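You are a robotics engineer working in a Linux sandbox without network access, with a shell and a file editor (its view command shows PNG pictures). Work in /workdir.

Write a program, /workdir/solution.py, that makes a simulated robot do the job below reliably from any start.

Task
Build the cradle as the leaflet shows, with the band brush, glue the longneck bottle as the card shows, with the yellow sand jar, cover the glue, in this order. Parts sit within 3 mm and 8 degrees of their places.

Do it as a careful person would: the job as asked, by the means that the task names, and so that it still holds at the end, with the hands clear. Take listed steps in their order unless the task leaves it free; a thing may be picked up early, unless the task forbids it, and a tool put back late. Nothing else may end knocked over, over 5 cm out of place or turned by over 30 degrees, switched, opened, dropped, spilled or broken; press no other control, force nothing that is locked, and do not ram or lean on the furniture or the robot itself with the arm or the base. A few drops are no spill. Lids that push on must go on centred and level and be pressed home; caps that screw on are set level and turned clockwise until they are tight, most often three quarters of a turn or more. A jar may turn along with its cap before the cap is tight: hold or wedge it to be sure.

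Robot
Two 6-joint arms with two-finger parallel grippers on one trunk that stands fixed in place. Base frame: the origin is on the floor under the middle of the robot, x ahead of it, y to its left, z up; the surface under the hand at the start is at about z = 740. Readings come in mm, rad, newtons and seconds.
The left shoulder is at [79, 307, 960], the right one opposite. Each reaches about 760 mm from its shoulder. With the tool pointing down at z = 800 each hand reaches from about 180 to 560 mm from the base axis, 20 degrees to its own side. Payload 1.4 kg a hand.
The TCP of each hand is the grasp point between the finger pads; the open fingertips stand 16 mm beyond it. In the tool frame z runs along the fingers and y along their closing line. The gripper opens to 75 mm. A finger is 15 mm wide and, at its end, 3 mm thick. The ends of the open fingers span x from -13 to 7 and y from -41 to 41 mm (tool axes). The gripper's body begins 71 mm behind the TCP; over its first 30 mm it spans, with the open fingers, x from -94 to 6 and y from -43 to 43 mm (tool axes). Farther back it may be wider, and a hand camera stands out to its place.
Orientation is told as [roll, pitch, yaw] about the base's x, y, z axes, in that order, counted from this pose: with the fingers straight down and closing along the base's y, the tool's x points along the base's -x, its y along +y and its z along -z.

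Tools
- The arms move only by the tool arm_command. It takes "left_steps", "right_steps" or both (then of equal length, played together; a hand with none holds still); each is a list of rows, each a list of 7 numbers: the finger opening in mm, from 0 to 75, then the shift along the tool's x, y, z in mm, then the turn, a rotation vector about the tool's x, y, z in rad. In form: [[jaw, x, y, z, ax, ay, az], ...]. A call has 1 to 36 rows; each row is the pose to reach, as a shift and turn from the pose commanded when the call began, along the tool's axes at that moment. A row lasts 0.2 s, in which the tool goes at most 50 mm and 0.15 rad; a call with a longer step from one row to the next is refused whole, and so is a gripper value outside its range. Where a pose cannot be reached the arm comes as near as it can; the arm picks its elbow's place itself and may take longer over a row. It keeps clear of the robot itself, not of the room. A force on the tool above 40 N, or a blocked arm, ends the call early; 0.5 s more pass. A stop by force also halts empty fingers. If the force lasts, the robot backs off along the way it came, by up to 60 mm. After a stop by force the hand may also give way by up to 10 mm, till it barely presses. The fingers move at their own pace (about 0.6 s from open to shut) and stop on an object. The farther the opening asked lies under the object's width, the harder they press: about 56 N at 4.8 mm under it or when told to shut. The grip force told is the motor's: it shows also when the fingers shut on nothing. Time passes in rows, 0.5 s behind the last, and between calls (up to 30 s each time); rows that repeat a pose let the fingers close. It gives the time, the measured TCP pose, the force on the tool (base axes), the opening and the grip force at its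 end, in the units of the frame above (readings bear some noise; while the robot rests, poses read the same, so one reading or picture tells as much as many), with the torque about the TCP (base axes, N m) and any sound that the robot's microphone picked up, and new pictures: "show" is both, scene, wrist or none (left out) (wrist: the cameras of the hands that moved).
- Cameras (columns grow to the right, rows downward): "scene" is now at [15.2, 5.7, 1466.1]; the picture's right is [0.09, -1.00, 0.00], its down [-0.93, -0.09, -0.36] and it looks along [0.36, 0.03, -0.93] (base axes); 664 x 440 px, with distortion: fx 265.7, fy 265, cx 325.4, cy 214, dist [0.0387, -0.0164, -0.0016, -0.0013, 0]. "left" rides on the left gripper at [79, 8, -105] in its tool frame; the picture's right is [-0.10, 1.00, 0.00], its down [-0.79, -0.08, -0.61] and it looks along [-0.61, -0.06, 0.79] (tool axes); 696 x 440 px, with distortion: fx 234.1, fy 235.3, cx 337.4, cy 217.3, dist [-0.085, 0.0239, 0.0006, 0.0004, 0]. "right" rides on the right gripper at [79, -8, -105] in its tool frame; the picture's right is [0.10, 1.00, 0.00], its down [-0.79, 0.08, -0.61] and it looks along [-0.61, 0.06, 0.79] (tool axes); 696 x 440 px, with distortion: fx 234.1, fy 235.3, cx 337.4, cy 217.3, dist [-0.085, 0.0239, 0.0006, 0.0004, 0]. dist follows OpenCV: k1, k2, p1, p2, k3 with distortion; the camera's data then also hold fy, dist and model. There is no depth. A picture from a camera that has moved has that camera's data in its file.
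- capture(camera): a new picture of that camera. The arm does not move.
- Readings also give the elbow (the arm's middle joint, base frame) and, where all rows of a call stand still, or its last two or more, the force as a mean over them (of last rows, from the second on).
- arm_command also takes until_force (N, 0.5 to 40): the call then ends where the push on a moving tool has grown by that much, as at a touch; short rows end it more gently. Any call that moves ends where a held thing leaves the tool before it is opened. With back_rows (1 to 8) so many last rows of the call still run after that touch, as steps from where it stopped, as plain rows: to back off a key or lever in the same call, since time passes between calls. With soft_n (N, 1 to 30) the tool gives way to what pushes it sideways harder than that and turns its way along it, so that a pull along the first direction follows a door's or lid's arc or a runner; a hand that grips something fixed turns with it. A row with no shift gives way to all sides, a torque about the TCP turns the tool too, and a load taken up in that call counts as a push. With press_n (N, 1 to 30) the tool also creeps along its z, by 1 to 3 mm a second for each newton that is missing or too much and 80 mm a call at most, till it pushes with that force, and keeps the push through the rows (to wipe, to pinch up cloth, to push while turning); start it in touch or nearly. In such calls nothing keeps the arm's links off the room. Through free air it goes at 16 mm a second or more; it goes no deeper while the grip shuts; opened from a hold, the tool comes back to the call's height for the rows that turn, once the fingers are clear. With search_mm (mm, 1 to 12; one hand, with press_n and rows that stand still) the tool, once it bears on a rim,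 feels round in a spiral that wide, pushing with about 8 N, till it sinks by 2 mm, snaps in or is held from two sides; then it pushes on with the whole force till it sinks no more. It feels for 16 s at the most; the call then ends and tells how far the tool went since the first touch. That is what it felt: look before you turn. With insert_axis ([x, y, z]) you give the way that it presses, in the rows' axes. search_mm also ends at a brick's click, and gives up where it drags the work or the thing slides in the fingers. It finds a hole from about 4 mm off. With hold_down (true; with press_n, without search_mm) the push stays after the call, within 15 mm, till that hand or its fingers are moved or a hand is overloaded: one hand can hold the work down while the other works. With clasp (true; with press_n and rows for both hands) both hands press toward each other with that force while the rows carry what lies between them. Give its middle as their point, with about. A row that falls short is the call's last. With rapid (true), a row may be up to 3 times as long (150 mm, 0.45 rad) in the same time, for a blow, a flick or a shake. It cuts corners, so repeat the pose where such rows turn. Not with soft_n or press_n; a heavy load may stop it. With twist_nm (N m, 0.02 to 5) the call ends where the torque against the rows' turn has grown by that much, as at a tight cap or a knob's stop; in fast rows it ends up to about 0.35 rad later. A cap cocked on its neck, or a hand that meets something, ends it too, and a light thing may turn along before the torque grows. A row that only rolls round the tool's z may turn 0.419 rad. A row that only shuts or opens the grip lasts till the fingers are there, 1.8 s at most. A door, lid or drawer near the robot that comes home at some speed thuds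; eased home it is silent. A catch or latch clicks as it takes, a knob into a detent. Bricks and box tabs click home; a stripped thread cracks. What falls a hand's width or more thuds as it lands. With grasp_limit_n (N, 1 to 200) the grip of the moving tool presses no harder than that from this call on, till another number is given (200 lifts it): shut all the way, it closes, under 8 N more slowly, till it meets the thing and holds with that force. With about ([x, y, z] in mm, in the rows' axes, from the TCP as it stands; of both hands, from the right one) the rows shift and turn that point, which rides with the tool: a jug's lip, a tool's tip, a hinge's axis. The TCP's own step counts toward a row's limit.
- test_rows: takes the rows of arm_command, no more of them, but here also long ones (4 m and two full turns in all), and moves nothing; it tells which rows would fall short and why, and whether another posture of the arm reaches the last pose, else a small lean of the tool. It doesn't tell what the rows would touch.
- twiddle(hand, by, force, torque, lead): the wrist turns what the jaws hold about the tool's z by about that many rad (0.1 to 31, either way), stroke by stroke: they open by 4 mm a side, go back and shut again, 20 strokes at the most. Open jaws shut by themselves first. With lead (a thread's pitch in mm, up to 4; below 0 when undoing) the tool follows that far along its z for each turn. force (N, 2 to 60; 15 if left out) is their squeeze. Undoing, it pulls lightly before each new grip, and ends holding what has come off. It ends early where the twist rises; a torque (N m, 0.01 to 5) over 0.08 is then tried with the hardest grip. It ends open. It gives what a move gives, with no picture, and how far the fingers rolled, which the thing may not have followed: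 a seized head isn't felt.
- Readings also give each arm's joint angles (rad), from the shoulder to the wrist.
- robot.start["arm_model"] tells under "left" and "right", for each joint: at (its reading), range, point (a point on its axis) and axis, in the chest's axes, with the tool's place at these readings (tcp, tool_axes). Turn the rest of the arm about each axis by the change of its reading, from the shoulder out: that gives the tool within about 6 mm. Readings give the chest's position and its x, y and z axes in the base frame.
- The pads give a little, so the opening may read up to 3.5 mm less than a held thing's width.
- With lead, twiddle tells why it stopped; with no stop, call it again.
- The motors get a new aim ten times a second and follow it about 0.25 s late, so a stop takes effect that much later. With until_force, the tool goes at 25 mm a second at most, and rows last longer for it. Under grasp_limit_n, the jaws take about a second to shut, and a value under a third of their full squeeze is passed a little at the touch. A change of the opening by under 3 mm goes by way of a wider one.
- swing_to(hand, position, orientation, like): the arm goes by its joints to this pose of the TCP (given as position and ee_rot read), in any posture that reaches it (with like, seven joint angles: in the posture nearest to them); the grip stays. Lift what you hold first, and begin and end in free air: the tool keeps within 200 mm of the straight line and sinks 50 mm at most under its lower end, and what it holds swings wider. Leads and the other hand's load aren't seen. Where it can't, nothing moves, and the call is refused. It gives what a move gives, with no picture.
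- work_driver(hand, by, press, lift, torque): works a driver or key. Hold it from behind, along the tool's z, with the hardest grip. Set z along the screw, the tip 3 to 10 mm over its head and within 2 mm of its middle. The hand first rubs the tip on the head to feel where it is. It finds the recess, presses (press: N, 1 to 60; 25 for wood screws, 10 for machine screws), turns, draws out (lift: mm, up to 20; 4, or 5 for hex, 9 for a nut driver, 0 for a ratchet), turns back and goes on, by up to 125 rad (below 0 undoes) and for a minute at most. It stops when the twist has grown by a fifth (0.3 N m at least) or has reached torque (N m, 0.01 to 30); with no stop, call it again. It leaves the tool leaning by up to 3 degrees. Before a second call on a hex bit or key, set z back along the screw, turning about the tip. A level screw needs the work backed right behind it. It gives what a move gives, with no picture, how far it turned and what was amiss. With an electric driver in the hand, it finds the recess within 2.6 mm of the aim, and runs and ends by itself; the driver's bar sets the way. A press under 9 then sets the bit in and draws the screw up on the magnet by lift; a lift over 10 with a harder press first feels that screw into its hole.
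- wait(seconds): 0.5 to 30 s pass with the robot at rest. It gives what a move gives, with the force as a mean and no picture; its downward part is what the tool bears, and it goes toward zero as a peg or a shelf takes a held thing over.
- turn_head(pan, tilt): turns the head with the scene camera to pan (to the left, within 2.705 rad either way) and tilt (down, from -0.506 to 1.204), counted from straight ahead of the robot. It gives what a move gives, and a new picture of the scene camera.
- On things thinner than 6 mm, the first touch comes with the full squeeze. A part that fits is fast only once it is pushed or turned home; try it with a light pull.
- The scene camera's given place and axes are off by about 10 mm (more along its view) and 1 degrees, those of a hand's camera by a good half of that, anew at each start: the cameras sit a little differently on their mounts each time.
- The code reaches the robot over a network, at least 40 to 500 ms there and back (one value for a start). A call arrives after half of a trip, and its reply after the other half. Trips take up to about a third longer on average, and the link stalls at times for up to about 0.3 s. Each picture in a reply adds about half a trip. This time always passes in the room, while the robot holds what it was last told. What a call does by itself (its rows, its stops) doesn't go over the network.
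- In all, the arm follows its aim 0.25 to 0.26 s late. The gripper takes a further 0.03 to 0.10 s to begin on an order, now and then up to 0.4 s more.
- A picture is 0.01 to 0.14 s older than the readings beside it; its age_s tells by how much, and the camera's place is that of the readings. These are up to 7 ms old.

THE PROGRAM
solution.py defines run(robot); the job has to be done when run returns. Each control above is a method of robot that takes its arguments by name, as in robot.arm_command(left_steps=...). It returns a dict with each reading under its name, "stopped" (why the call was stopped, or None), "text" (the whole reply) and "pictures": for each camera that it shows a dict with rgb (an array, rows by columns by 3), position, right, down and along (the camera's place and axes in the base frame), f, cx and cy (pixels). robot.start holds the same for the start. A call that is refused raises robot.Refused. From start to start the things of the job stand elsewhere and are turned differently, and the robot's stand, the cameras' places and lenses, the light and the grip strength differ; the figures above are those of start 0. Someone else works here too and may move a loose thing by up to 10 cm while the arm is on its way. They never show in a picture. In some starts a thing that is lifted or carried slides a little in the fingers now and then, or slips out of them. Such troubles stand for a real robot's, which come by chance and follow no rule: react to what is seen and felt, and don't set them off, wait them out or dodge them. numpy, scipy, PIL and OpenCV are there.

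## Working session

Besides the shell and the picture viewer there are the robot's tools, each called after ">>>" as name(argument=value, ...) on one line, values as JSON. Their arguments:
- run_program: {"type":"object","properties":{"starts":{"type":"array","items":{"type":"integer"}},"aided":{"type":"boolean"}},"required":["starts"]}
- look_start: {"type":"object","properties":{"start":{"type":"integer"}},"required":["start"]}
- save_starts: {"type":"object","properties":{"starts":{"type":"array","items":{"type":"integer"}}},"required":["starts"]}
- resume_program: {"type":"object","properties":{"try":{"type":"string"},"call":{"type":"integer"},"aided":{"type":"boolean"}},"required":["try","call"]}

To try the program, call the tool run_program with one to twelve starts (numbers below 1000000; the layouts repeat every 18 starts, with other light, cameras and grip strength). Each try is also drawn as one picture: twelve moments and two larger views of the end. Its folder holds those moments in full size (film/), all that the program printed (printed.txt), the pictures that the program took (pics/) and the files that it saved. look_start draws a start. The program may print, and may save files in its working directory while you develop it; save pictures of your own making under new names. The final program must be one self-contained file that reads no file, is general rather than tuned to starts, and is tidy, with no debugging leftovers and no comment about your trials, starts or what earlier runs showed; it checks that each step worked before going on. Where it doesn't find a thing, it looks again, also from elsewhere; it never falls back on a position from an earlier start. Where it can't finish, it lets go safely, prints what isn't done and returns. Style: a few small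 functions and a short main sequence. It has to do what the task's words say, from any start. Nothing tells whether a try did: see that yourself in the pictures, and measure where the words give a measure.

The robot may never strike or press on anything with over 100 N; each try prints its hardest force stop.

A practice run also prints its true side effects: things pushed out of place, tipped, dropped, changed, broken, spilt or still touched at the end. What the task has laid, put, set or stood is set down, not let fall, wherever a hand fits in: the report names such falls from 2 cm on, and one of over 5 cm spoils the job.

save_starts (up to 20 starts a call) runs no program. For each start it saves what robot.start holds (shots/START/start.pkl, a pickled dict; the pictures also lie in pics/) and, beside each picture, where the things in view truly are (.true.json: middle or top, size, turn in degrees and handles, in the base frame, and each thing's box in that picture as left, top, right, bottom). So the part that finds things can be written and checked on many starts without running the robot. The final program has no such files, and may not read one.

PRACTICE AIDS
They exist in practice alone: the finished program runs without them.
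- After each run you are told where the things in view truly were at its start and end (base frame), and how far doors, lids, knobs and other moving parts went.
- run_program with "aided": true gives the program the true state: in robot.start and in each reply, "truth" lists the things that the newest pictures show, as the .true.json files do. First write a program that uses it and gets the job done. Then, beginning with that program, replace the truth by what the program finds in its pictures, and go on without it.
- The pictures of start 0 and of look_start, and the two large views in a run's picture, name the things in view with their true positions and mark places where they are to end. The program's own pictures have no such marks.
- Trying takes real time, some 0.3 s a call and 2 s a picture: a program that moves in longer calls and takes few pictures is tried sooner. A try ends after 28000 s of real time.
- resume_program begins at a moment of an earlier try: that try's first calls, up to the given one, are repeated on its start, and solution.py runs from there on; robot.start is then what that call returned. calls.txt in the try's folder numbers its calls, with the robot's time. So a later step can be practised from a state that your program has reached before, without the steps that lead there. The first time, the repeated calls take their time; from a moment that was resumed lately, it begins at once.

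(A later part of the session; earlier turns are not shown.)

```bash
cd /workdir && cat src/c_vision.py src/d_arm.py
```

```text
# ---------------------------------------------------------------- what is known of the room

def spread(xy, z, tilt, yaw):
    """Standard deviations of a pose, from mm and degrees."""
    return np.array([xy, xy, z, tilt * DEG, tilt * DEG, yaw * DEG])


class Room:
    """All frames, with the covariance of their errors."""

    def __init__(self):
        self.frames = []
        self.covariance = np.zeros((0, 0))

    def join(self, frame):
        self.frames.append(frame)
        self.covariance = np.pad(self.covariance, (0, 6))
        return slice(len(self.covariance) - 6, len(self.covariance))

    def triangles(self, but=()):
        return np.concatenate([apply(frame.pose, frame.solid.triangles)
                               for frame in self.frames if frame.local is not None and frame not in but])

    def state(self):
        return [frame.local for frame in self.frames], self.covariance.copy()

    def restore(self, state, change=None):
        """Returns to a state, corrected by a change of all errors."""
        self.covariance = state[1].copy()
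        for frame, local in zip(self.frames, state[0]):
            frame.local = local
            if change is not None and local is not None:
                frame.correct(change[frame.rows])


class Frame:
    """A thing or a camera, placed on its parent (on the floor without one)."""

    def __init__(self, room, name, solid=Solid(), parent=None, local=None):
        self.room, self.name, self.solid, self.parent, self.local = room, name, solid, parent, local
        self.rows = room.join(self)

    @property
    def pose(self):
        return self.parent.pose @ self.local if self.parent else self.local

    @property
    def place(self):
        return self.pose[:3, 3]

    def correct(self, change):
        self.local = self.local @ from_step(change)

    def own_twists(self):
        pose = self.pose
        axes = pose[:3, :3]
        return np.block([[axes, np.cross(pose[:3, 3], axes.T).T], [np.zeros((3, 3)), axes]])

    def twists(self):
        """How each error in the room moves this frame."""
        twists = self.parent.twists() if self.parent else np.zeros((6, len(self.room.covariance)))
        twists[:, self.rows] += self.own_twists()
        return twists

    def doubt(self, deviations, about=None):
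        """Allows for an unseen move, along the frame's own axes or those of another."""
        moves = (inv(self.own_twists()) @ about.own_twists() if about else np.eye(6)) * deviations
        self.room.covariance[self.rows, self.rows] += moves @ moves.T

    def fade(self, keep, deviations):
        """Keeps only a share of what was known of a small passing error."""
        self.local = from_step(keep * to_step(self.local))
        self.room.covariance[self.rows] *= keep
        self.room.covariance[:, self.rows] *= keep
        self.doubt(deviations * np.sqrt(1 - keep ** 2))

    def assume(self, parent, local, deviations, about=None):
        """Forgets what was known of this frame."""
        self.parent, self.local = parent, local
        self.room.covariance[self.rows] = self.room.covariance[:, self.rows] = 0
        self.doubt(deviations, about)

    def attach(self, parent):
        """From now on the frame moves with another parent."""
        mix = np.eye(len(self.room.covariance))
        mix[self.rows] = inv(self.own_twists()) @ (self.twists() - (parent.twists() if parent else 0))
        self.room.covariance = mix @ self.room.covariance @ mix.T
        self.parent, self.local = parent, inv(parent.pose) @ self.pose if parent else self.pose


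# ---------------------------------------------------------------- pictures

def sample(image, spots):
    spots = np.float32(spots)
    return cv2.remap(image, spots[..., 0], spots[..., 1], cv2.INTER_LINEAR, borderMode=cv2.BORDER_REPLICATE)


def hidden(points, triangles):
    """Which points lie behind the triangles, all in a camera's axes."""
    a, b, c = triangles.transpose(1, 0, 2)
    normals = np.cross(b - a, c - a)
    offsets = (normals * a).sum(1)
    front = offsets < -1e-6
    rays = np.float32(points - 1.5 * unit(points))
    behind = rays @ np.float32(normals[front].T) < offsets[front]
    for start, end in ((a, b), (b, c), (c, a)):
        behind &= rays @ np.float32(np.cross(start[front], end[front]).T) <= 0
    return behind.any(1)


class Picture:
    """A picture, to which the solids of things are fitted."""

    def __init__(self, camera, data):
        self.camera, self.room, self.rgb = camera, camera.room, data["rgb"]
        self.focus = np.array([data["f"], data.get("fy", data["f"])])
        self.centre = np.array([data["cx"], data["cy"]])
        self.lens = np.array(data.get("dist", np.zeros(5)), float)
        self.size = np.array(self.rgb.shape[1::-1])
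        tone = cv2.GaussianBlur(np.float32(self.rgb), (0, 0), 0.7)
        level = cv2.GaussianBlur(tone.mean(2), (0, 0), 5)[..., None] + 40
        self.slopes = [cv2.Sobel(tone, -1, dx, 1 - dx, scale=1 / 8) / level for dx in (1, 0)]
        self.maps = {}

    def project(self, points):
        """Pixels of points in the camera's axes."""
        depth = np.maximum(points[..., 2], 0.4 * norm(points, axis=-1))
        x, y = points[..., 0] / depth, points[..., 1] / depth
        k1, k2, p1, p2, _ = self.lens
        r2 = x * x + y * y
        gain = 1 + k1 * r2 + k2 * r2 * r2 + 2 * (p1 * y + p2 * x)
        return np.stack([x * gain + p2 * r2, y * gain + p1 * r2], -1) * self.focus + self.centre

    def pixels(self, points):
        return self.project(apply(inv(self.camera.pose), points))

    def shows(self, pixels):
        return ((pixels > 3) & (pixels < self.size - 4)).all(-1)

    def outline(self, thing, triangles, count=220):
        """Points on the visible edges of a thing and the edges' directions, in its own axes."""
        seen = inv(self.camera.pose) @ thing.pose
        edges = thing.solid.edges
        facing = (edges[:, 2:] * unit(inv(seen)[:3, 3] - edges[:, :2].mean(1))[:, None]).sum(2)
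        edges = edges[(facing.max(1) > 0) & ((facing.min(1) <= 0) | thing.solid.sharp & (facing.min(1) > 0.15))]
        lengths = norm(np.diff(self.project(apply(seen, edges[:, :2])), axis=1)[:, 0], axis=1) + 1e-9
        marks = np.arange(0.5, lengths.sum(), max(2.0, lengths.sum() / count))
        which = np.searchsorted(lengths.cumsum(), marks)
        along = edges[which, 1] - edges[which, 0]
        points = edges[which, 1] - along * ((lengths.cumsum()[which] - marks) / lengths[which])[:, None]
        keep = self.shows(self.project(apply(seen, points)))
        keep[keep] = ~hidden(apply(seen, points[keep]), triangles)
        return points[keep], unit(along[keep])

    def outlines(self, things):
        triangles = apply(inv(self.camera.pose), self.room.triangles())
        return [(thing, *self.outline(thing, triangles, 600 // len(things) + 60)) for thing in things]

    def linearise(self, outlines):
        """The outlines' pixels and normals, and how each error in the room moves the pixels."""
        parts, own = [], self.camera.twists()
        for thing, points, directions in outlines:
            pose = thing.pose
            points = apply(pose, points)
            pixels = self.pixels(points)
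            slope = (self.pixels(points[:, None] + 0.01 * np.eye(3)) - pixels[:, None]).transpose(0, 2, 1) * 100
            tangents = unit(np.einsum("nij,nj->ni", slope, directions @ pose[:3, :3].T))
            moves = np.concatenate([slope, np.cross(points[:, None], slope)], 2) @ (thing.twists() - own)
            parts.append((pixels, tangents[:, ::-1] * [1, -1], moves))
        return [np.concatenate(part) for part in zip(*parts)]

    def edge_score(self, pixels, normals, blur):
        """How near the pixels lie to edges with these normals, as a mean over the last axis of points."""
        if not self.maps:
            gx, gy = self.slopes
            xx, xy, yy = (np.einsum("ijk,ijk->ij", a, b) for a, b in ((gx, gx), (gx, gy), (gy, gy)))
            power = xx + yy + 0.02 ** 2
            self.maps[0] = [np.maximum(((xx - yy) * np.cos(a) + 2 * xy * np.sin(a)) / power - 0.5, 0) * 2
                            for a in np.float32(np.arange(8) * np.pi / 4)]
        if blur not in self.maps:
            wide = np.ones((int(blur) // 2 * 2 + 1,) * 2)
            self.maps[blur] = np.array([cv2.GaussianBlur(cv2.dilate(cv2.blur(m, (3, 3)), wide), (0, 0), 0.6 * blur)
                                        for m in self.maps[0]])
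        way = np.int32(np.round(np.arctan2(normals[..., 1], normals[..., 0]) * 8 / np.pi)) % 8
        spots = np.int32(np.clip(pixels + 0.5, 0, self.size - 1))
        return self.maps[blur][way, spots[..., 1], spots[..., 0]].mean(-1)

    def search(self, outlines):
        """The likely change of the errors that lays the outlines best on edges, by annealed sampling."""
        pixels, normals, moves = (part[::len(part) // 150 + 1] for part in self.linearise(outlines))
        values, vectors = np.linalg.eigh(self.room.covariance)
        root = vectors * np.sqrt(np.maximum(values, 0))
        modes, sizes, mix = np.linalg.svd(moves.reshape(-1, len(root)) @ root, full_matrices=False)
        reach = sizes / np.sqrt(len(pixels))
        n = int((reach > 0.7).sum())
        if n == 0:
            return np.zeros(len(root))
        modes, tries = np.float32(modes[:, :n] * sizes[:n]).T, RANDOM.normal(size=(3000, n)) * 1.2
        for blur in [b for b in (8, 8, 4, 4, 4, 2, 2, 2, 1, 1) if b <= max(2, reach[0])]:
            spots = np.float32(pixels) + (np.float32(tries) @ modes).reshape(len(tries), -1, 2)
            scores = self.edge_score(spots, normals, blur) - 0.003 * (tries ** 2).sum(1)
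            best = tries[np.argsort(-scores)[:30]]
            jitter = RANDOM.normal(size=(720, n)) * np.minimum(0.5, 0.6 * blur / reach[:n]) * RANDOM.random((720, 1))
            tries = np.r_[best, np.repeat(best, 24, 0) + jitter]
        return root @ mix[:n].T @ tries[0]

    def nearest_edges(self, pixels, normals, reach):
        """How far along each normal the most likely edge lies, and how clear it is (0 to 1)."""
        steps = np.arange(-2 * reach - 1, 2 * reach + 1.1, 0.5)
        gx, gy = (sample(s, pixels[:, None] + steps[:, None] * normals[:, None]) for s in self.slopes)
        nx, ny = normals.T[:, :, None, None]
        across, along = norm(gx * nx + gy * ny, axis=2), norm(gx * ny - gy * nx, axis=2)
        low, mid, high = across[:, :-2], across[:, 1:-1], across[:, 2:]
        clear = mid ** 2 / (mid ** 2 + 0.025 ** 2) * ((mid >= low) & (mid > high) & (mid > 1.8 * along[:, 1:-1]))
        pick = np.arange(len(pixels)), np.argmax(clear * np.exp(-0.5 * (steps[1:-1] / reach) ** 2), 1)
        peak = np.maximum(across - 0.6 * mid[pick][:, None], 0) * (abs(steps - steps[1:-1][pick[1], None]) < 1.1)
        return (peak @ steps) / (peak.sum(1) + 1e-9), clear[pick]

    def fit(self, *things, need=0.35):
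        """Corrects the room so that the things' edges meet the picture's, if the needed share of them does.

        Returns that share, or 0 with nothing changed.
        """
        before, outlines = self.room.state(), self.outlines(things)
        if sum(len(points) for _, points, _ in outlines) < 15:
            return 0.0
        change, covariance = self.search(outlines), before[1]
        for round_, reach in enumerate((3, 2, 1.5, 1.5, 1, 1)):
            self.room.restore(before, change)
            outlines = self.outlines(things) if round_ in (0, 3) else outlines
            pixels, normals, moves = self.linearise(outlines)
            if len(pixels) < 15:
                self.room.restore(before)
                return 0.0
            gaps, clear = self.nearest_edges(pixels, normals, reach)
            rows = np.einsum("ni,nij->nj", normals, moves)
            weighted = rows.T * clear / (1 + (gaps / (0.6 * reach)) ** 2) ** 2 / EDGE_NOISE ** 2
            after = covariance @ inv(np.eye(len(change)) + weighted @ rows @ covariance)
            change = after @ (weighted @ (gaps + rows @ change))
        share = np.mean((clear > 0.3) & (abs(gaps) < 1))
        self.last = pixels, gaps, clear, share  # DEBUG
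        if share < need:
            self.room.restore(before)
            return 0.0
        self.room.restore((before[0], (after + after.T) / 2), change)
        return share


EDGE_NOISE = 1.0
# ---------------------------------------------------------------- the arms

LINKS = [shift(*link) for link in ((0, 0, 60), (20, 0, 0), (0, 0, 264), (245, 0, 60), (0, 0, -74), (0, 0, 0))]
AXES = (2, 1, 1, 1, 0, 2)
DOWN = ry(180)
UP = np.array([0, 0, 1.0])
WRIST = np.arange(6) > 2
FLANGE = shift(-44, 0, -166.3) @ DOWN
LOWEST = np.array([-2.5, -1.536, -1.15, -3.107, -1.536, -2.059])
HIGHEST = np.array([2.5, 2.059, 1.483, -0.035, 1.536, 2.059])
BACKLASH = np.array([4.7, 1.3, 1.3, 1.3, 1.3, 1.3]) / 1000
FRICTION = np.array([(4.3, 21, 12, 14, 15, 13), (4, 28, 20, 14, 15, 13)]) / 1000
STIFFNESS = np.array([80, 80, 80, 10, 10, 10]) * 1000.0
CAMERA_MOUNTS = {"left": (79, 8, -105, -0.497, -0.5475, 1.602), "right": (79, -8, -105, -0.5335, -0.4837, 1.4157)}
PASSING_ERROR = spread(0.9, 0.8, 0.15, 0.15)


def chain(angles):
    """The poses of the six joints and of the tool, from the arm's foot."""
    poses = [np.eye(4)]
    for link, axis, angle in zip(LINKS, AXES, angles):
        poses.append(poses[-1] @ link @ turn(axis, angle))
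    return np.array(poses[1:] + [poses[-1] @ FLANGE])


def unchain(pose):
    """The joint angles that give the tool this pose, or None if it is too far."""
    wrist = inv(LINKS[0]) @ pose @ inv(FLANGE)
    swing = np.arctan2(wrist[1, 3], wrist[0, 3])
    wrist = turn(2, -swing) @ wrist
    pitch = np.arctan2(wrist[0, 2], wrist[2, 2])
    x, z = wrist[0, 3] - 20 + 74 * np.sin(pitch), wrist[2, 3] + 74 * np.cos(pitch)
    upper, fore = 264, np.hypot(245, 60)
    cosine = (x * x + z * z - upper ** 2 - fore ** 2) / (2 * upper * fore)
    if abs(cosine) > 1:
        return None
    bend = np.arccos(cosine)
    shoulder, elbow = np.arctan2(x, z) - np.arctan2(fore * np.sin(bend), upper + fore * cosine), bend - np.arctan2(245, 60)
    return np.array([swing, shoulder, elbow, pitch - shoulder - elbow,
                     -np.arcsin(np.clip(wrist[1, 2], -1, 1)), np.arctan2(wrist[1, 0], wrist[1, 1])])


def rows_needed(way):
    """How many rows each step between these joint angles takes at full speed."""
    poses = np.array([chain(angles)[-1] for angles in way])
    turns = np.arccos(np.clip(((poses[1:, :3, :3] * poses[:-1, :3, :3]).sum((1, 2)) - 1) / 2, -1, 1))
    return np.max([norm(np.diff(poses[:, :3, 3], axis=0), axis=1) / 48, turns / 0.145,
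                   abs(np.diff(way, axis=0)).max(1) / 0.25], 0) + 1e-9


def resample(way, marks, wanted):
    return np.array([np.interp(wanted, marks, joint) for joint in np.transpose(way)]).T


def paced(way, pace):
    """The way's joint angles row by row, easing in and out."""
    marks = np.r_[0, rows_needed(way).cumsum()]
    row = np.arange(int(marks[-1] / pace + min(3.0, 1 + 3 * marks[-1] / pace)))
    steps = np.minimum(1, np.minimum(0.5 * (row + 1), 0.33 * (row[::-1] + 1)))
    return resample(way, marks, marks[-1] * steps.cumsum() / steps.sum())


class Joints(Frame):
    """The end of an arm; its `local` holds the errors of the joints' readings."""

    readings = np.zeros(6)

    @property
    def pose(self):
        return self.parent.pose @ chain(self.readings + self.local)[-1]

    def correct(self, change):
        self.local = self.local + change

    def own_twists(self, angles=None):
        poses = self.parent.pose @ chain(self.readings + self.local if angles is None else angles)
        axes = poses[range(6), :3, AXES]
        return np.c_[np.cross(poses[:6, :3, 3], axes), axes].T


class Arm:
    """Moves to true poses: it allows for the errors of the readings, for backlash, friction and load."""

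    def __init__(self, robot, room, name, side):
        self.robot, self.name, self.side = robot, name, side
        self.foot, self.joints = Frame(room, "foot"), Joints(room, "joints")
        self.tool, self.camera = Frame(room, "gripper"), Frame(room, "camera")
        self.foot.assume(None, shift(60, 300 * side, 900) @ turn(1, -0.018), (10, 3, 4, 0.004, 0.007, 0.002))
        self.joints.assume(self.foot, np.array([0, 0, 0.01, 0, 0, 0]), (0.008, 0.008, 0.01, 0.05, 0.03, 0.04))
        self.tool.assume(self.joints, np.eye(4), PASSING_ERROR)
        self.camera.assume(self.tool, from_step(CAMERA_MOUNTS[name]), spread(3, 7, 0.5, 0.5))
        self.friction, self.held = FRICTION.copy(), None
        self.note(robot.start, None)
        self.aim, self.jaw = self.motors, self.opening

    @property
    def angles(self):
        return self.joints.readings + self.joints.local

    def note(self, reply, rests):
        """Takes in the readings; `rests` are the joints' readings where each last turned back."""
        q, side = reply[self.name + "_joint angles"], self.side
        self.motors = np.array([-side * q[0], q[1], q[3] - np.pi / 2, q[4] - np.pi / 2, side * (q[5] - np.pi / 2), side * q[6]])
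        readings = self.motors if rests is None else np.clip(rests, self.motors - BACKLASH, self.motors + BACKLASH)
        self.tool.fade(np.exp(-0.08 - norm(readings - self.joints.readings) / 0.3), PASSING_ERROR)
        self.joints.readings, self.reply = readings, reply
        self.opening = reply[self.name + "_gripper_width"]
        self.tool.solid = gripper(self.opening)

    def solve(self, pose, margin=0.04):
        """The true joint angles for a pose of the tool, or None if it is out of reach."""
        angles = unchain(inv(self.foot.pose) @ pose @ inv(self.tool.local))
        return angles if angles is not None and self.leeway(angles) > margin else None

    def leeway(self, angles):
        motors = angles - self.joints.local
        return min((motors - LOWEST).min(), (HIGHEST - motors).min())

    def give(self, angles, push):
        """How far the joints yield to the held thing's weight and to a push (a point of the tool and a force)."""
        loads = [push] if push else []
        if self.held:
            loads.append((apply(self.held.local, self.held.middle), (0, 0, self.held.weight)))
        twists, pose = self.joints.own_twists(angles), self.foot.pose @ chain(angles)[-1]
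        return sum((np.r_[force, np.cross(apply(pose, point), force)] for point, force in loads), np.zeros(6)) @ twists / STIFFNESS

    def steps(self, way, push=None):
        """The rows that lead the joints along a way of true angles."""
        at, self.rests, self.sense, aims = self.joints.readings, self.joints.readings, np.zeros(6), [self.aim]
        for angles, ahead in zip(way, np.r_[way[1:], way[-1:]]):
            wanted = angles - self.joints.local + 0.6 * (ahead - angles) * WRIST
            moves = abs(wanted - at) > (0.001, 0.0015, 0.0015, 0.0005, 0.0005, 0.002)
            sense = np.where(moves, np.sign(wanted - at), self.sense)
            self.rests, self.sense, at = np.where(sense != self.sense, at, self.rests), sense, np.where(moves, wanted, at)
            friction = np.where(sense > 0, *self.friction)
            friction[1] += 6.5e-5 * (norm(chain(angles)[4, :2, 3]) - 400)
            self.wanted = at + sense * BACKLASH
            aims.append(self.wanted + sense * friction + self.give(angles, push))
        marks = np.r_[0, np.ceil(rows_needed(aims)).cumsum()]
        return np.clip(resample(aims, marks, np.arange(marks[-1]) + 1), LOWEST + 0.005, HIGHEST - 0.005)

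    def rows(self, aims):
        origin, self.aim = inv(chain(self.aim)[-1]), aims[-1]
        return [[float(self.jaw), *to_step(origin @ chain(aim)[-1]).tolist()] for aim in aims]

    def send(self, aims, beside=None, **options):
        """Plays the motors' aims, and beside them those for the other arm."""
        plans = {self: aims} if beside is None else {self: aims, self.other: beside}
        rows = np.arange(max(map(len, plans.values())))
        for part in np.split(rows, rows[36::36]):
            reply = self.robot.arm_command(**{arm.name + "_steps": arm.rows(np.take(plan, part, 0, mode="clip"))
                                              for arm, plan in plans.items()}, **options)
            for arm in plans:
                arm.note(reply, arm.rests)
            if reply["stopped"] or "out of reach" in reply["text"]:
                for arm in plans:
                    arm.regain()
                break
        for arm in plans:
            arm.rests = arm.joints.readings
        return reply

    def regain(self):
        """After a call that ended by itself, aims the motors at where they stand."""
        self.aim = np.clip(self.motors, LOWEST + 0.005, HIGHEST - 0.005)
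        pose = shift(60, 300 * self.side, 900) @ chain(self.aim)[-1] @ DOWN
        self.note(self.robot.swing_to(hand=self.name, position=pose[:3, 3].tolist(),
                                      orientation=Rotation.from_matrix(pose[:3, :3]).as_euler("xyz").tolist()), self.rests)

    def follow(self, way, pace=0.8):
        """Moves through free air, and learns the friction from how far the joints fall short."""
        reply = self.send(self.steps(paced([self.angles, *way], pace)))
        if reply["stopped"]:
            raise Trouble(f"the {self.name} arm stopped: {reply['stopped']}")
        short = np.clip(self.sense * (self.wanted - self.motors), -0.005, 0.005)
        self.friction = np.clip(self.friction + 0.2 * short * [self.sense > 0, self.sense < 0], 0.5 * FRICTION, 1.5 * FRICTION)

    def straight(self, start, goal):
        step = to_step(inv(start) @ goal)
        shares = np.linspace(0, 1, int(norm(step[:3]) / 10 + norm(step[3:]) / 0.08) + 2)[1:]
        way = [self.solve(start @ from_step(step * share), 0.01) for share in shares]
        if any(angles is None for angles in way):
            raise Trouble(f"a place is out of the {self.name} arm's reach")
        return way

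    def slide(self, *goals, pace=0.25):
        """Moves the tool in straight lines."""
        poses = [self.tool.pose, *goals]
        self.follow(sum((self.straight(a, b) for a, b in zip(poses, goals)), []), pace)

    def slopes(self, point):
        """How each joint moves a point of the tool and turns the tool."""
        twists = self.joints.own_twists()
        return np.r_[twists[:3] + np.cross(twists[3:].T, apply(self.tool.pose, point)).T, twists[3:]]

    def trim(self, goal, point=(0, 0, 0), loose=UP, within=0.6):
        """Brings a point of the tool close to its place (less so along `loose`), with the wrist alone where that will do."""
        weight = np.diag([1.0, 1, 1, 12, 12, 45]) - 0.75 * np.pad(np.outer(loose, loose), (0, 3))
        for _ in range(3):
            pose, slopes = self.tool.pose, weight @ self.slopes(point) * WRIST
            miss = weight @ np.r_[apply(goal, point) - apply(pose, point), to_step(goal @ inv(pose))[3:]]
            change = np.linalg.pinv(slopes) @ miss
            if norm(miss - slopes @ change) > 1.3 * within:
                self.slide(goal)
            elif norm(slopes @ change) > within:
                self.follow([self.angles + change])
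            else:
                return

    def press(self, goal, point, force, shake=None, pace=0.06):
        """Moves into touch and pushes with a force; then the wrist may shake the point to and fro."""
        way = paced([self.angles, *self.straight(self.tool.pose, goal)], pace)
        if shake is not None:
            phase = np.linspace(0, 5 * np.pi, 16)
            moves = np.c_[np.outer(np.sin(phase), shake[:2]), 0.015 * np.sin(0.8 * phase)] * np.linspace(0.3, 1, 16)[:, None]
            way = np.r_[way, way[-1] + moves @ np.linalg.pinv(self.slopes(point)[[0, 1, 5]] * WRIST).T]
        reply = self.send(self.steps(way, (point, force)))
        self.tool.doubt(spread(1.5, 1, 0.3, 0.3))
        return reply

    def rest(self, rows=1, **options):
        self.rests = self.joints.readings
        return self.send([self.aim] * rows, **options)

    def grip(self, opening, **options):
        self.jaw = opening
        self.rest(**options)

    def look(self):
        return Picture(self.camera, self.rest(show="wrist")["pictures"][self.name])
```

```bash
cd /workdir && cat src/e_plan.py src/f_bench.py src/g_handle.py
```

```text
# ---------------------------------------------------------------- keeping clear

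HAND_BALLS = np.array([(x, y, -80, 20) for x in (-76, -44, -12) for y in (-24, 0, 24)]
                      + [(-44, 0, -120, 38), (-44, 0, -166, 42), (82, 0, -112, 22), (40, 0, -125, 16)], float)
FINGER_CUTS = resample(FINGER, FINGER[:, 0], (-55, -40, -26, -12, -5, 1.5, 8, 15.4))
EYE = np.array([79, 0, -105.0])
PARKED = {"left": shift(230, 390, 975) @ DOWN, "right": shift(230, -470, 975) @ DOWN}


def up(height, pose):
    return shift(z=height) @ pose


def balls_at(pose, balls):
    return np.c_[apply(pose, balls[:, :3]), balls[:, 3]]


def hand_balls(opening):
    rings = np.concatenate([finger_rings(FINGER_CUTS, opening, side) for side in (1, -1)])
    points = np.r_[rings[:, 1:].reshape(-1, 3), rings[:, 2:].mean(1)]
    heels = [(x, side * (opening / 2 + 17), -55, 8) for x in (-90, -68, -46, -24) for side in (1, -1)]
    return np.r_[HAND_BALLS, heels, np.pad(points, ((0, 0), (0, 1)))]


def finger_boxes(opening):
    return np.concatenate([block(back, front, -opening / 2 - outer, opening / 2 + outer, z, z_next).boxes
                           for (z, back, front, _, outer), z_next in zip(FINGER_CUTS, FINGER_CUTS[1:, 0])])


def link_balls(poses):
    elbow, wrist = poses[2:4, :3, 3]
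    return np.c_[wrist + np.linspace(0, 1, 5)[:, None] * (elbow - wrist), np.full(5, 48)]


class Space:
    """What an arm has to keep clear of: the things on the table, the fixtures and the other arm."""

    def __init__(self, arm, ignore=(), opening=None, elbow_room=10):
        self.arm, other = arm, arm.other
        things = [frame for frame in arm.tool.room.frames
                  if isinstance(frame, Thing) and frame.local is not None and frame not in (arm.held, *ignore)]
        bodies = [(thing.solid.boxes, inv(thing.pose)) for thing in things] + [(finger_boxes(other.opening), inv(other.tool.pose))]
        boxes = np.concatenate([boxes for boxes, _ in bodies])
        views = np.array([shift(*-box[0]) @ view for boxes, view in bodies for box in boxes])
        self.turns, self.shifts = views[:, :3, :3].transpose(0, 2, 1), views[:, None, :3, 3]
        self.halves, self.round = boxes[:, 1:2], boxes[:, 2:]
        poses = other.foot.pose @ chain(other.angles)
        self.others = np.r_[link_balls(poses), balls_at(poses[-1], HAND_BALLS)]
        self.balls = hand_balls(arm.opening if opening is None else opening)
        if arm.held and arm.held not in ignore:
            self.balls = np.r_[self.balls, np.pad(apply(arm.held.local, arm.held.solid.points), ((0, 0), (0, 1)))]
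        self.margins = np.full((5 + len(self.balls), len(self.others)), elbow_room)
        self.margins[:5] = self.margins[:, :5] = 60

    def distances(self, points):
        offsets = abs(points @ self.turns + self.shifts)
        offsets = np.where(self.round, norm(offsets * self.round, axis=2, keepdims=True), offsets) - self.halves
        outside = np.sqrt((np.maximum(offsets, 0) ** 2 * (1 - self.round / 2)).sum(2))
        return (outside + np.minimum(offsets.max(2), 0)).min(0)

    def clearance(self, angles):
        poses = self.arm.foot.pose @ chain(angles)
        balls = np.r_[link_balls(poses), balls_at(poses[-1], self.balls)]
        apart = norm(balls[:, None, :3] - self.others[:, :3], axis=2) - self.others[:, 3] - self.margins
        return (np.minimum(self.distances(balls[:, :3]), apart.min(1)) - balls[:, 3]).min()

    def strain(self, *poses):
        """How awkward these poses of the tool are; infinite if one is out of reach or blocked."""
        way = [self.arm.solve(pose) for pose in poses]
        if any(angles is None for angles in way):
            return np.inf
        clearance, leeway = min(map(self.clearance, way)), min(map(self.arm.leeway, way))
        return np.inf if clearance < 0 else 12 / (min(clearance, 20) + 1) + 0.3 / min(leeway, 0.7)

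    def route(self, goal, allowed):
        """A clear way to these joint angles, raised as far as is needed."""
        start = self.arm.angles
        ends = self.clearance(start), self.clearance(goal)
        for attempt in range(150):
            shares = np.array([0, 1]) + RANDOM.uniform(0, 0.35, 2) * (1, -1)
            rises = np.outer(RANDOM.uniform(0.3, 1, 2), (0, -1, 0, 1, 0, 0)) * min(0.03 * attempt, 0.45)
            vias = start + np.outer(shares, goal - start) + rises + RANDOM.normal(size=(2, 6)) * min(0.004 * attempt, 0.3)
            corners = np.array([start, *vias, goal])
            marks = np.r_[0, (abs(np.diff(corners, axis=0)) * (450, 450, 350, 240, 170, 120)).max(1).cumsum()]
            along = np.linspace(0, marks[-1], int(marks[-1] / 15) + 2)
            needs = np.minimum(22, np.minimum(ends[0] + 0.2 * along, ends[1] + 0.2 * along[::-1])) - 3
            way = resample(corners, marks, along)
            if all(self.arm.leeway(angles) > 0 and allowed(self.arm.foot.pose @ chain(angles)[-1])
                   and self.clearance(angles) > need for angles, need in zip(way[1:], needs[1:])):
                return way[1:]
        raise Trouble(f"no clear way for the {self.arm.name} arm")


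def travel(arm, pose, pace=0.8, allowed=lambda pose: True):
    goal = arm.solve(pose, 0.01)
    if goal is None:
        raise Trouble(f"a place is out of the {arm.name} arm's reach")
    if abs(goal - arm.angles).max() > 0.01:
        arm.follow(Space(arm).route(goal, allowed), pace)


def park(arm):
    if norm(arm.tool.place - PARKED[arm.name][:3, 3]) > 25:
        travel(arm, PARKED[arm.name])


def cheapest(options, strain):
    """Of the options, each a cost and a choice, the least sum of cost and strain and its choice."""
    least, best = np.inf, None
    for cost, choice in sorted(options, key=lambda option: option[0]):
        if cost + 1 < least and (total := cost + strain(choice)) < least:
            least, best = total, choice
    return least, best


def easiest(options, strain, what):
    least, best = cheapest(options, strain)
    if best is None:
        raise Trouble(f"found no way to {what}")
    print('  easiest', what, round(least, 2))  # DEBUG
    return best


def face(arm, thing, side=UP, distance=210):
    """Brings the hand's camera to where it sees the thing, as nearly as may be along the line `side`."""
    corners = apply(thing.pose, thing.solid.points)
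    middle, triangles = (corners.min(0) + corners.max(0)) / 2, thing.room.triangles(but=(thing, arm.tool))
    space, options = Space(arm, opening=75, elbow_room=65), []
    for yaw, rise, far in itertools.product(range(0, 360, 20), (25, 40, 60, 80), (0, 50, 100, 160)):
        sight = shift(*middle) @ rz(yaw) @ ry(rise - 90) @ shift(z=distance + far)
        options.append((6 * (1 - abs(sight[:3, 2] @ side)) + far / 80 + RANDOM.random() / 2, sight @ ry(14) @ DOWN @ shift(*-EYE)))

    def strain(pose):
        cost, eye = space.strain(pose, up(-15, pose)), apply(pose, EYE)
        return cost + (cost < np.inf and 5 * hidden(corners - eye, triangles - eye).mean())

    pose = easiest(options, strain, f"see the {thing.name}")
    if not arm.held:
        arm.jaw = 75
    travel(arm, pose)

# ---------------------------------------------------------------- things and their grips

Grip = collections.namedtuple("Grip", "cost pose width opening")
ALONG, ACROSS, ALL_ROUND = (0, 180), (90, -90), range(0, 360, 10)
EITHER_WAY = [np.eye(4), rz(180)]
ROLLED = [rx(roll) for roll in ALL_ROUND]


def grips(place, width, yaws, pitches=range(-40, 41, 10), rolls=(0,), backs=(0,), play=16, cost=0):
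    """Grips down the z axis of a place: rolled about a round thing's axis, pitched about the closing line, drawn back."""
    return [Grip(cost + (pitch / 35) ** 2 + (back - backs[0]) / 2, place @ rx(roll) @ rz(yaw) @ ry(pitch) @ shift(z=back) @ DOWN,
                 width, min(75, width + play)) for roll, yaw, pitch, back in itertools.product(rolls, yaws, pitches, backs)]


def edge_grips(place, width, yaws, back):
    """Grips across a plate that lies on either face."""
    return [grip for side in (90, -90) for grip in grips(place @ ry(side), width, yaws, (-10, 0, 10), backs=(back, back + 2))]


class Thing(Frame):
    """A thing of the job.  It looks the same in all its `twins` poses; `spare` grips only serve to hand it over."""

    def __init__(self, room, name, solid, grips=(), spare=(), twins=EITHER_WAY, weight=0.2, middle=(0, 0, 0)):
        super().__init__(room, name, solid)
        self.grips, self.spare, self.twins, self.weight, self.middle = grips, spare, twins, weight, middle


class Bench:
    """The robot and all things of the job."""

    def __init__(self, robot):
        self.robot, self.room = robot, Room()
        self.arms = self.left, self.right = Arm(robot, self.room, "left", 1), Arm(robot, self.room, "right", -1)
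        self.left.other, self.right.other = self.right, self.left
        self.head = Frame(self.room, "head")
        thing, steep = functools.partial(Thing, self.room), range(-30, 31, 15)
        self.fixtures = thing("fixtures", (block(-200, 155, -430, 430, 0, 897) + block(0, 2000, -2000, 2000, 0, TABLE)).unmarked())
        self.fixtures.assume(None, np.eye(4), np.zeros(6))
        self.parts_tray, self.bottle_tray = thing("parts tray", tray(149.5)), thing("bottle tray", tray(80))
        self.bed = thing("bed", BED, grips(shift(-3.5, 0, 8), 30, ACROSS, range(-20, 21, 10), play=8), weight=4, middle=(-4, 0, -8))
        self.cheeks = [thing("cheek", CHEEK, grips(shift(z=31), 9, ACROSS),
                             edge_grips(shift(0, 32, 21), 41.7, ACROSS, 12) + edge_grips(shift(0, -32, 21), 41.7, ACROSS, 12)) for _ in range(2)]
        self.rollers = [thing("roller", ROLLER, grips(shift(), 22, ALONG, steep, ALL_ROUND, (3, 7, 10)),
                              twins=[way @ roll for way in EITHER_WAY for roll in ROLLED], weight=0.4) for _ in range(2)]
        self.pan = thing("pan", PAN, [grip for way in EITHER_WAY for grip in grips(way @ shift(30.4, 0, 22), 1.5, ACROSS) + grips(way @ shift(0, 51.4, 22), 1.5, ALONG)],
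                         grips(rx(180), 62, ACROSS), weight=0.4)
        self.guard = thing("guard", GUARD, grips(shift(z=72), 5, ACROSS), edge_grips(shift(z=30), 74.2, ALONG, 14))
        self.fork = thing("fork", FORK, grips(shift(z=42), 9, ACROSS), edge_grips(shift(z=20), 59.6, ALONG, 12))
        self.stop = thing("end stop", STOP, grips(shift(z=70), 10, ACROSS), edge_grips(shift(z=30), 47.4, ALONG, 12))
        self.bottle = thing("bottle", BOTTLE, grips(shift(90), 60, ALONG, steep, ALL_ROUND), twins=ROLLED, weight=2, middle=(95, 0, 0))
        by_hub = grips(shift(23.5), 23.6, [0], (-15, -30), ALL_ROUND, (6, 9)) + grips(shift(32), 23.6, [180], (10, 0, -15), ALL_ROUND, (6, 9))
        by_knob = grips(shift(63, 27.2), 13.6, [0], (0, 15, 30), ALL_ROUND, (0, 10))
        self.crank = thing("crank", CRANK, by_hub + by_knob, by_hub + by_knob, ROLLED)
        self.brush = thing("brush", BRUSH, grips(shift(-6), 7.6, [0], [25], ALL_ROUND, (3, 14.5)), twins=ROLLED)
        self.glue_jar = thing("glue jar", GLUE_JAR)
        self.sand_jar = thing("sand jar", SAND_JAR, grips(shift(z=57), 45.6, ALL_ROUND, (-60, 42, 50)), weight=1.3, middle=(0, 0, 30))

# ---------------------------------------------------------------- handling things

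SLIDE = np.array([2.5, 0.3, 5, 1 * DEG, 3 * DEG, 1 * DEG])


def slant(pose):
    """The cost of a pose of the tool whose closing line is not level."""
    return 6 * pose[2, 1] ** 2 + 9 * (pose[2, 2] > -0.2)


def near_things(arm, thing):
    """The thing and those that rest on the same support within sight."""
    support = thing.parent if isinstance(thing.parent, Thing) else thing
    return [thing] + [other for other in thing.room.frames if other is not thing and support in (other, other.parent)
                      and norm(other.place - arm.tool.place) < 260]


def refit(thing, pictures, doubt, about=None):
    """Fits a thing that has most likely stayed where it was, but may have moved by about `doubt`; tells if it was seen."""
    room = thing.room
    start = best = room.state()
    most = 0
    for moved, order in ((0, 1), (1, 1), (1, -1)):
        room.restore(start)
        thing.doubt(doubt * max(moved, 0.1), about)
        share = np.mean([picture.fit(thing) for picture in pictures[::order]]) - 0.06 * moved
        if share > most:
            most, best = share, room.state()
        if most > 0.75:
            break
    room.restore(best)
    return most > 0


def placing(arm, thing, seats, lift):
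    """A function that tells for a grip the strain at the handiest of these seats."""
    space = functools.cache(lambda width: Space(arm, [thing], width + 10))

    def strain(grip):
        options = [(slant(pose), pose) for pose in seats @ grip.pose if slant(pose) < 3]
        return cheapest(options, lambda pose: space(grip.width).strain(up(7, pose), up(lift, pose)))[0]
    return strain


def gripping(arm, thing, grips, onward, lift):
    """The options of these grips and their strain, with the strain of what follows."""
    space = functools.cache(lambda opening: Space(arm, [thing] * (thing.solid is BED), opening))
    pose, lying = thing.pose, thing is not arm.other.held

    def strain(grip):
        tool = pose @ grip.pose
        cost = space(grip.opening).strain(tool, tool @ shift(z=-50), up(lift, tool))
        return cost + (cost < np.inf and onward(grip))
    return [(grip.cost + cost, grip) for grip in grips if (cost := lying * slant(pose @ grip.pose)) < 3], strain


def grasp(arm, thing, grips, onward=lambda grip: 0, lift=0):
    """Shuts the fingers on a thing, looking at it on the way."""
    def choose():
        return easiest(*gripping(arm, thing, grips, onward, lift), f"grip the {thing.name}")

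    grip, arm.jaw = choose(), 75
    views = [(-rise / 5, up(rise, thing.pose @ grip.pose @ shift(z=-50))) for rise in (0, 20, 40)]
    travel(arm, easiest(views, Space(arm, opening=75).strain, f"come near the {thing.name}"))
    picture = arm.look()
    picture.fit(*near_things(arm, thing))
    if not refit(thing, [picture], spread(4, 2, 2, 4)):
        raise Trouble(f"the {thing.name} is not where it was")
    grip = choose()
    arm.jaw = grip.opening
    travel(arm, thing.pose @ grip.pose @ shift(z=-45))
    if not arm.look().fit(thing):
        raise Trouble(f"the {thing.name} is not where it was")
    arm.slide(thing.pose @ grip.pose @ shift(z=-35), thing.pose @ grip.pose, pace=0.15)
    arm.look().fit(thing)
    arm.trim(thing.pose @ grip.pose, loose=arm.tool.pose[:3, 2], within=0.9)
    arm.grip(0, grasp_limit_n=50)
    if abs(arm.opening - grip.width + 1) > 4:
        raise Trouble(f"missed the {thing.name}")


def take(arm, thing):
    thing.attach(arm.tool)
    thing.doubt(spread(1, 1, 1, 1.5), arm.tool)
    arm.held = thing


def pick(arm, thing, grips, onward, lift):
    grasp(arm, thing, grips, onward, lift)
    take(arm, thing)
    arm.slide(up(lift, arm.tool.pose))


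def let_go(arm, back=45):
    """Stops pushing, opens the fingers and draws them back."""
    arm.follow([arm.angles])
    arm.held, arm.jaw = None, min(75, arm.opening + 13)
    arm.send(arm.steps([arm.angles] * 4))
    arm.slide(arm.tool.pose @ shift(z=-back), pace=0.3)


def release(arm, support):
    arm.held.attach(support)
    arm.held.doubt(spread(1.5, 3, 2, 1.5))
    let_go(arm)


def hand_over(giver, onward):
    """Passes the held thing to the other hand in the air."""
    thing, taker, readings, space = giver.held, giver.other, giver.joints.readings, Space(giver)
    costs = {id(grip): onward(grip) for grip in thing.grips}
    useful = [grip._replace(cost=grip.cost + costs[id(grip)]) for grip in thing.grips if costs[id(grip)] < np.inf]

    def strain(pose):
        cost = space.strain(pose, pose @ shift(z=-60))
        if cost < np.inf:
            giver.joints.readings = giver.solve(pose) - giver.joints.local
            cost += cheapest(*gripping(taker, thing, useful, lambda grip: 0, 0))[0]
            giver.joints.readings = readings
        return cost

    offers = [(0, shift(410, 0, 980) @ rz(-giver.side * way) @ ry(-lean) @ rz(spin) @ DOWN)
              for way in (50, 90) for lean in (50, 80) for spin in range(-135, 136, 45)]
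    travel(giver, easiest(offers, strain, f"hand the {thing.name} over"))
    thing.doubt(SLIDE / 2, giver.tool)
    grasp(taker, thing, useful)
    take(taker, thing)
    let_go(giver, 55)
    park(giver)


def fetch(thing, seats, *arms, lift=35):
    """Gets the thing into one of these hands, held so that it can go to one of the seats; returns that arm."""
    for arm in arms:
        if arm.held is thing:
            return arm
    onward = {arm: placing(arm, thing, np.array(seats), lift) for arm in arms}
    plans = [(0, (arm, thing.grips, onward[arm])) for arm in arms] + [(15, (arm.other, thing.spare, lambda grip: 0)) for arm in arms]
    if arms[0].other.held is thing:
        arm, grips = arms[0].other, thing.spare
    else:
        arm, grips, then = easiest(plans, lambda plan: cheapest(*gripping(plan[0], thing, *plan[1:], lift))[0], f"pick the {thing.name} up")
        pick(arm, thing, grips, then, lift)
    if grips is thing.grips:
        return arm
    hand_over(arm, onward[arm.other])
    return arm.other


def measure(arm, support):
    """Finds where the held thing is against its support, from both hands' cameras."""
    pictures = [arm.look(), arm.other.look()]
    if not refit(support, pictures, spread(3, 0.1, 0.1, 1)):
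        raise Trouble(f"the {support.name} is not where it was")
    if not refit(arm.held, pictures, SLIDE, arm.tool):
        raise Trouble(f"the {arm.held.name} is not seen in the hand")


def bring(arm, support, seats, hover):
    """Carries the held thing near the handiest of its seats, with the other hand watching; returns that seat."""
    thing, grip = arm.held, inv(arm.held.local)
    space, base = Space(arm, [thing], arm.opening + 10), support.pose
    seat = easiest([(slant(base @ seat @ grip), seat) for seat in seats],
                   lambda seat: space.strain(base @ hover @ seat @ grip, up(7, base @ seat @ grip)), f"bring the {thing.name}")
    travel(arm, base @ hover @ seat @ grip)
    face(arm.other, thing, arm.tool.pose[:3, 1])
    return seat
```

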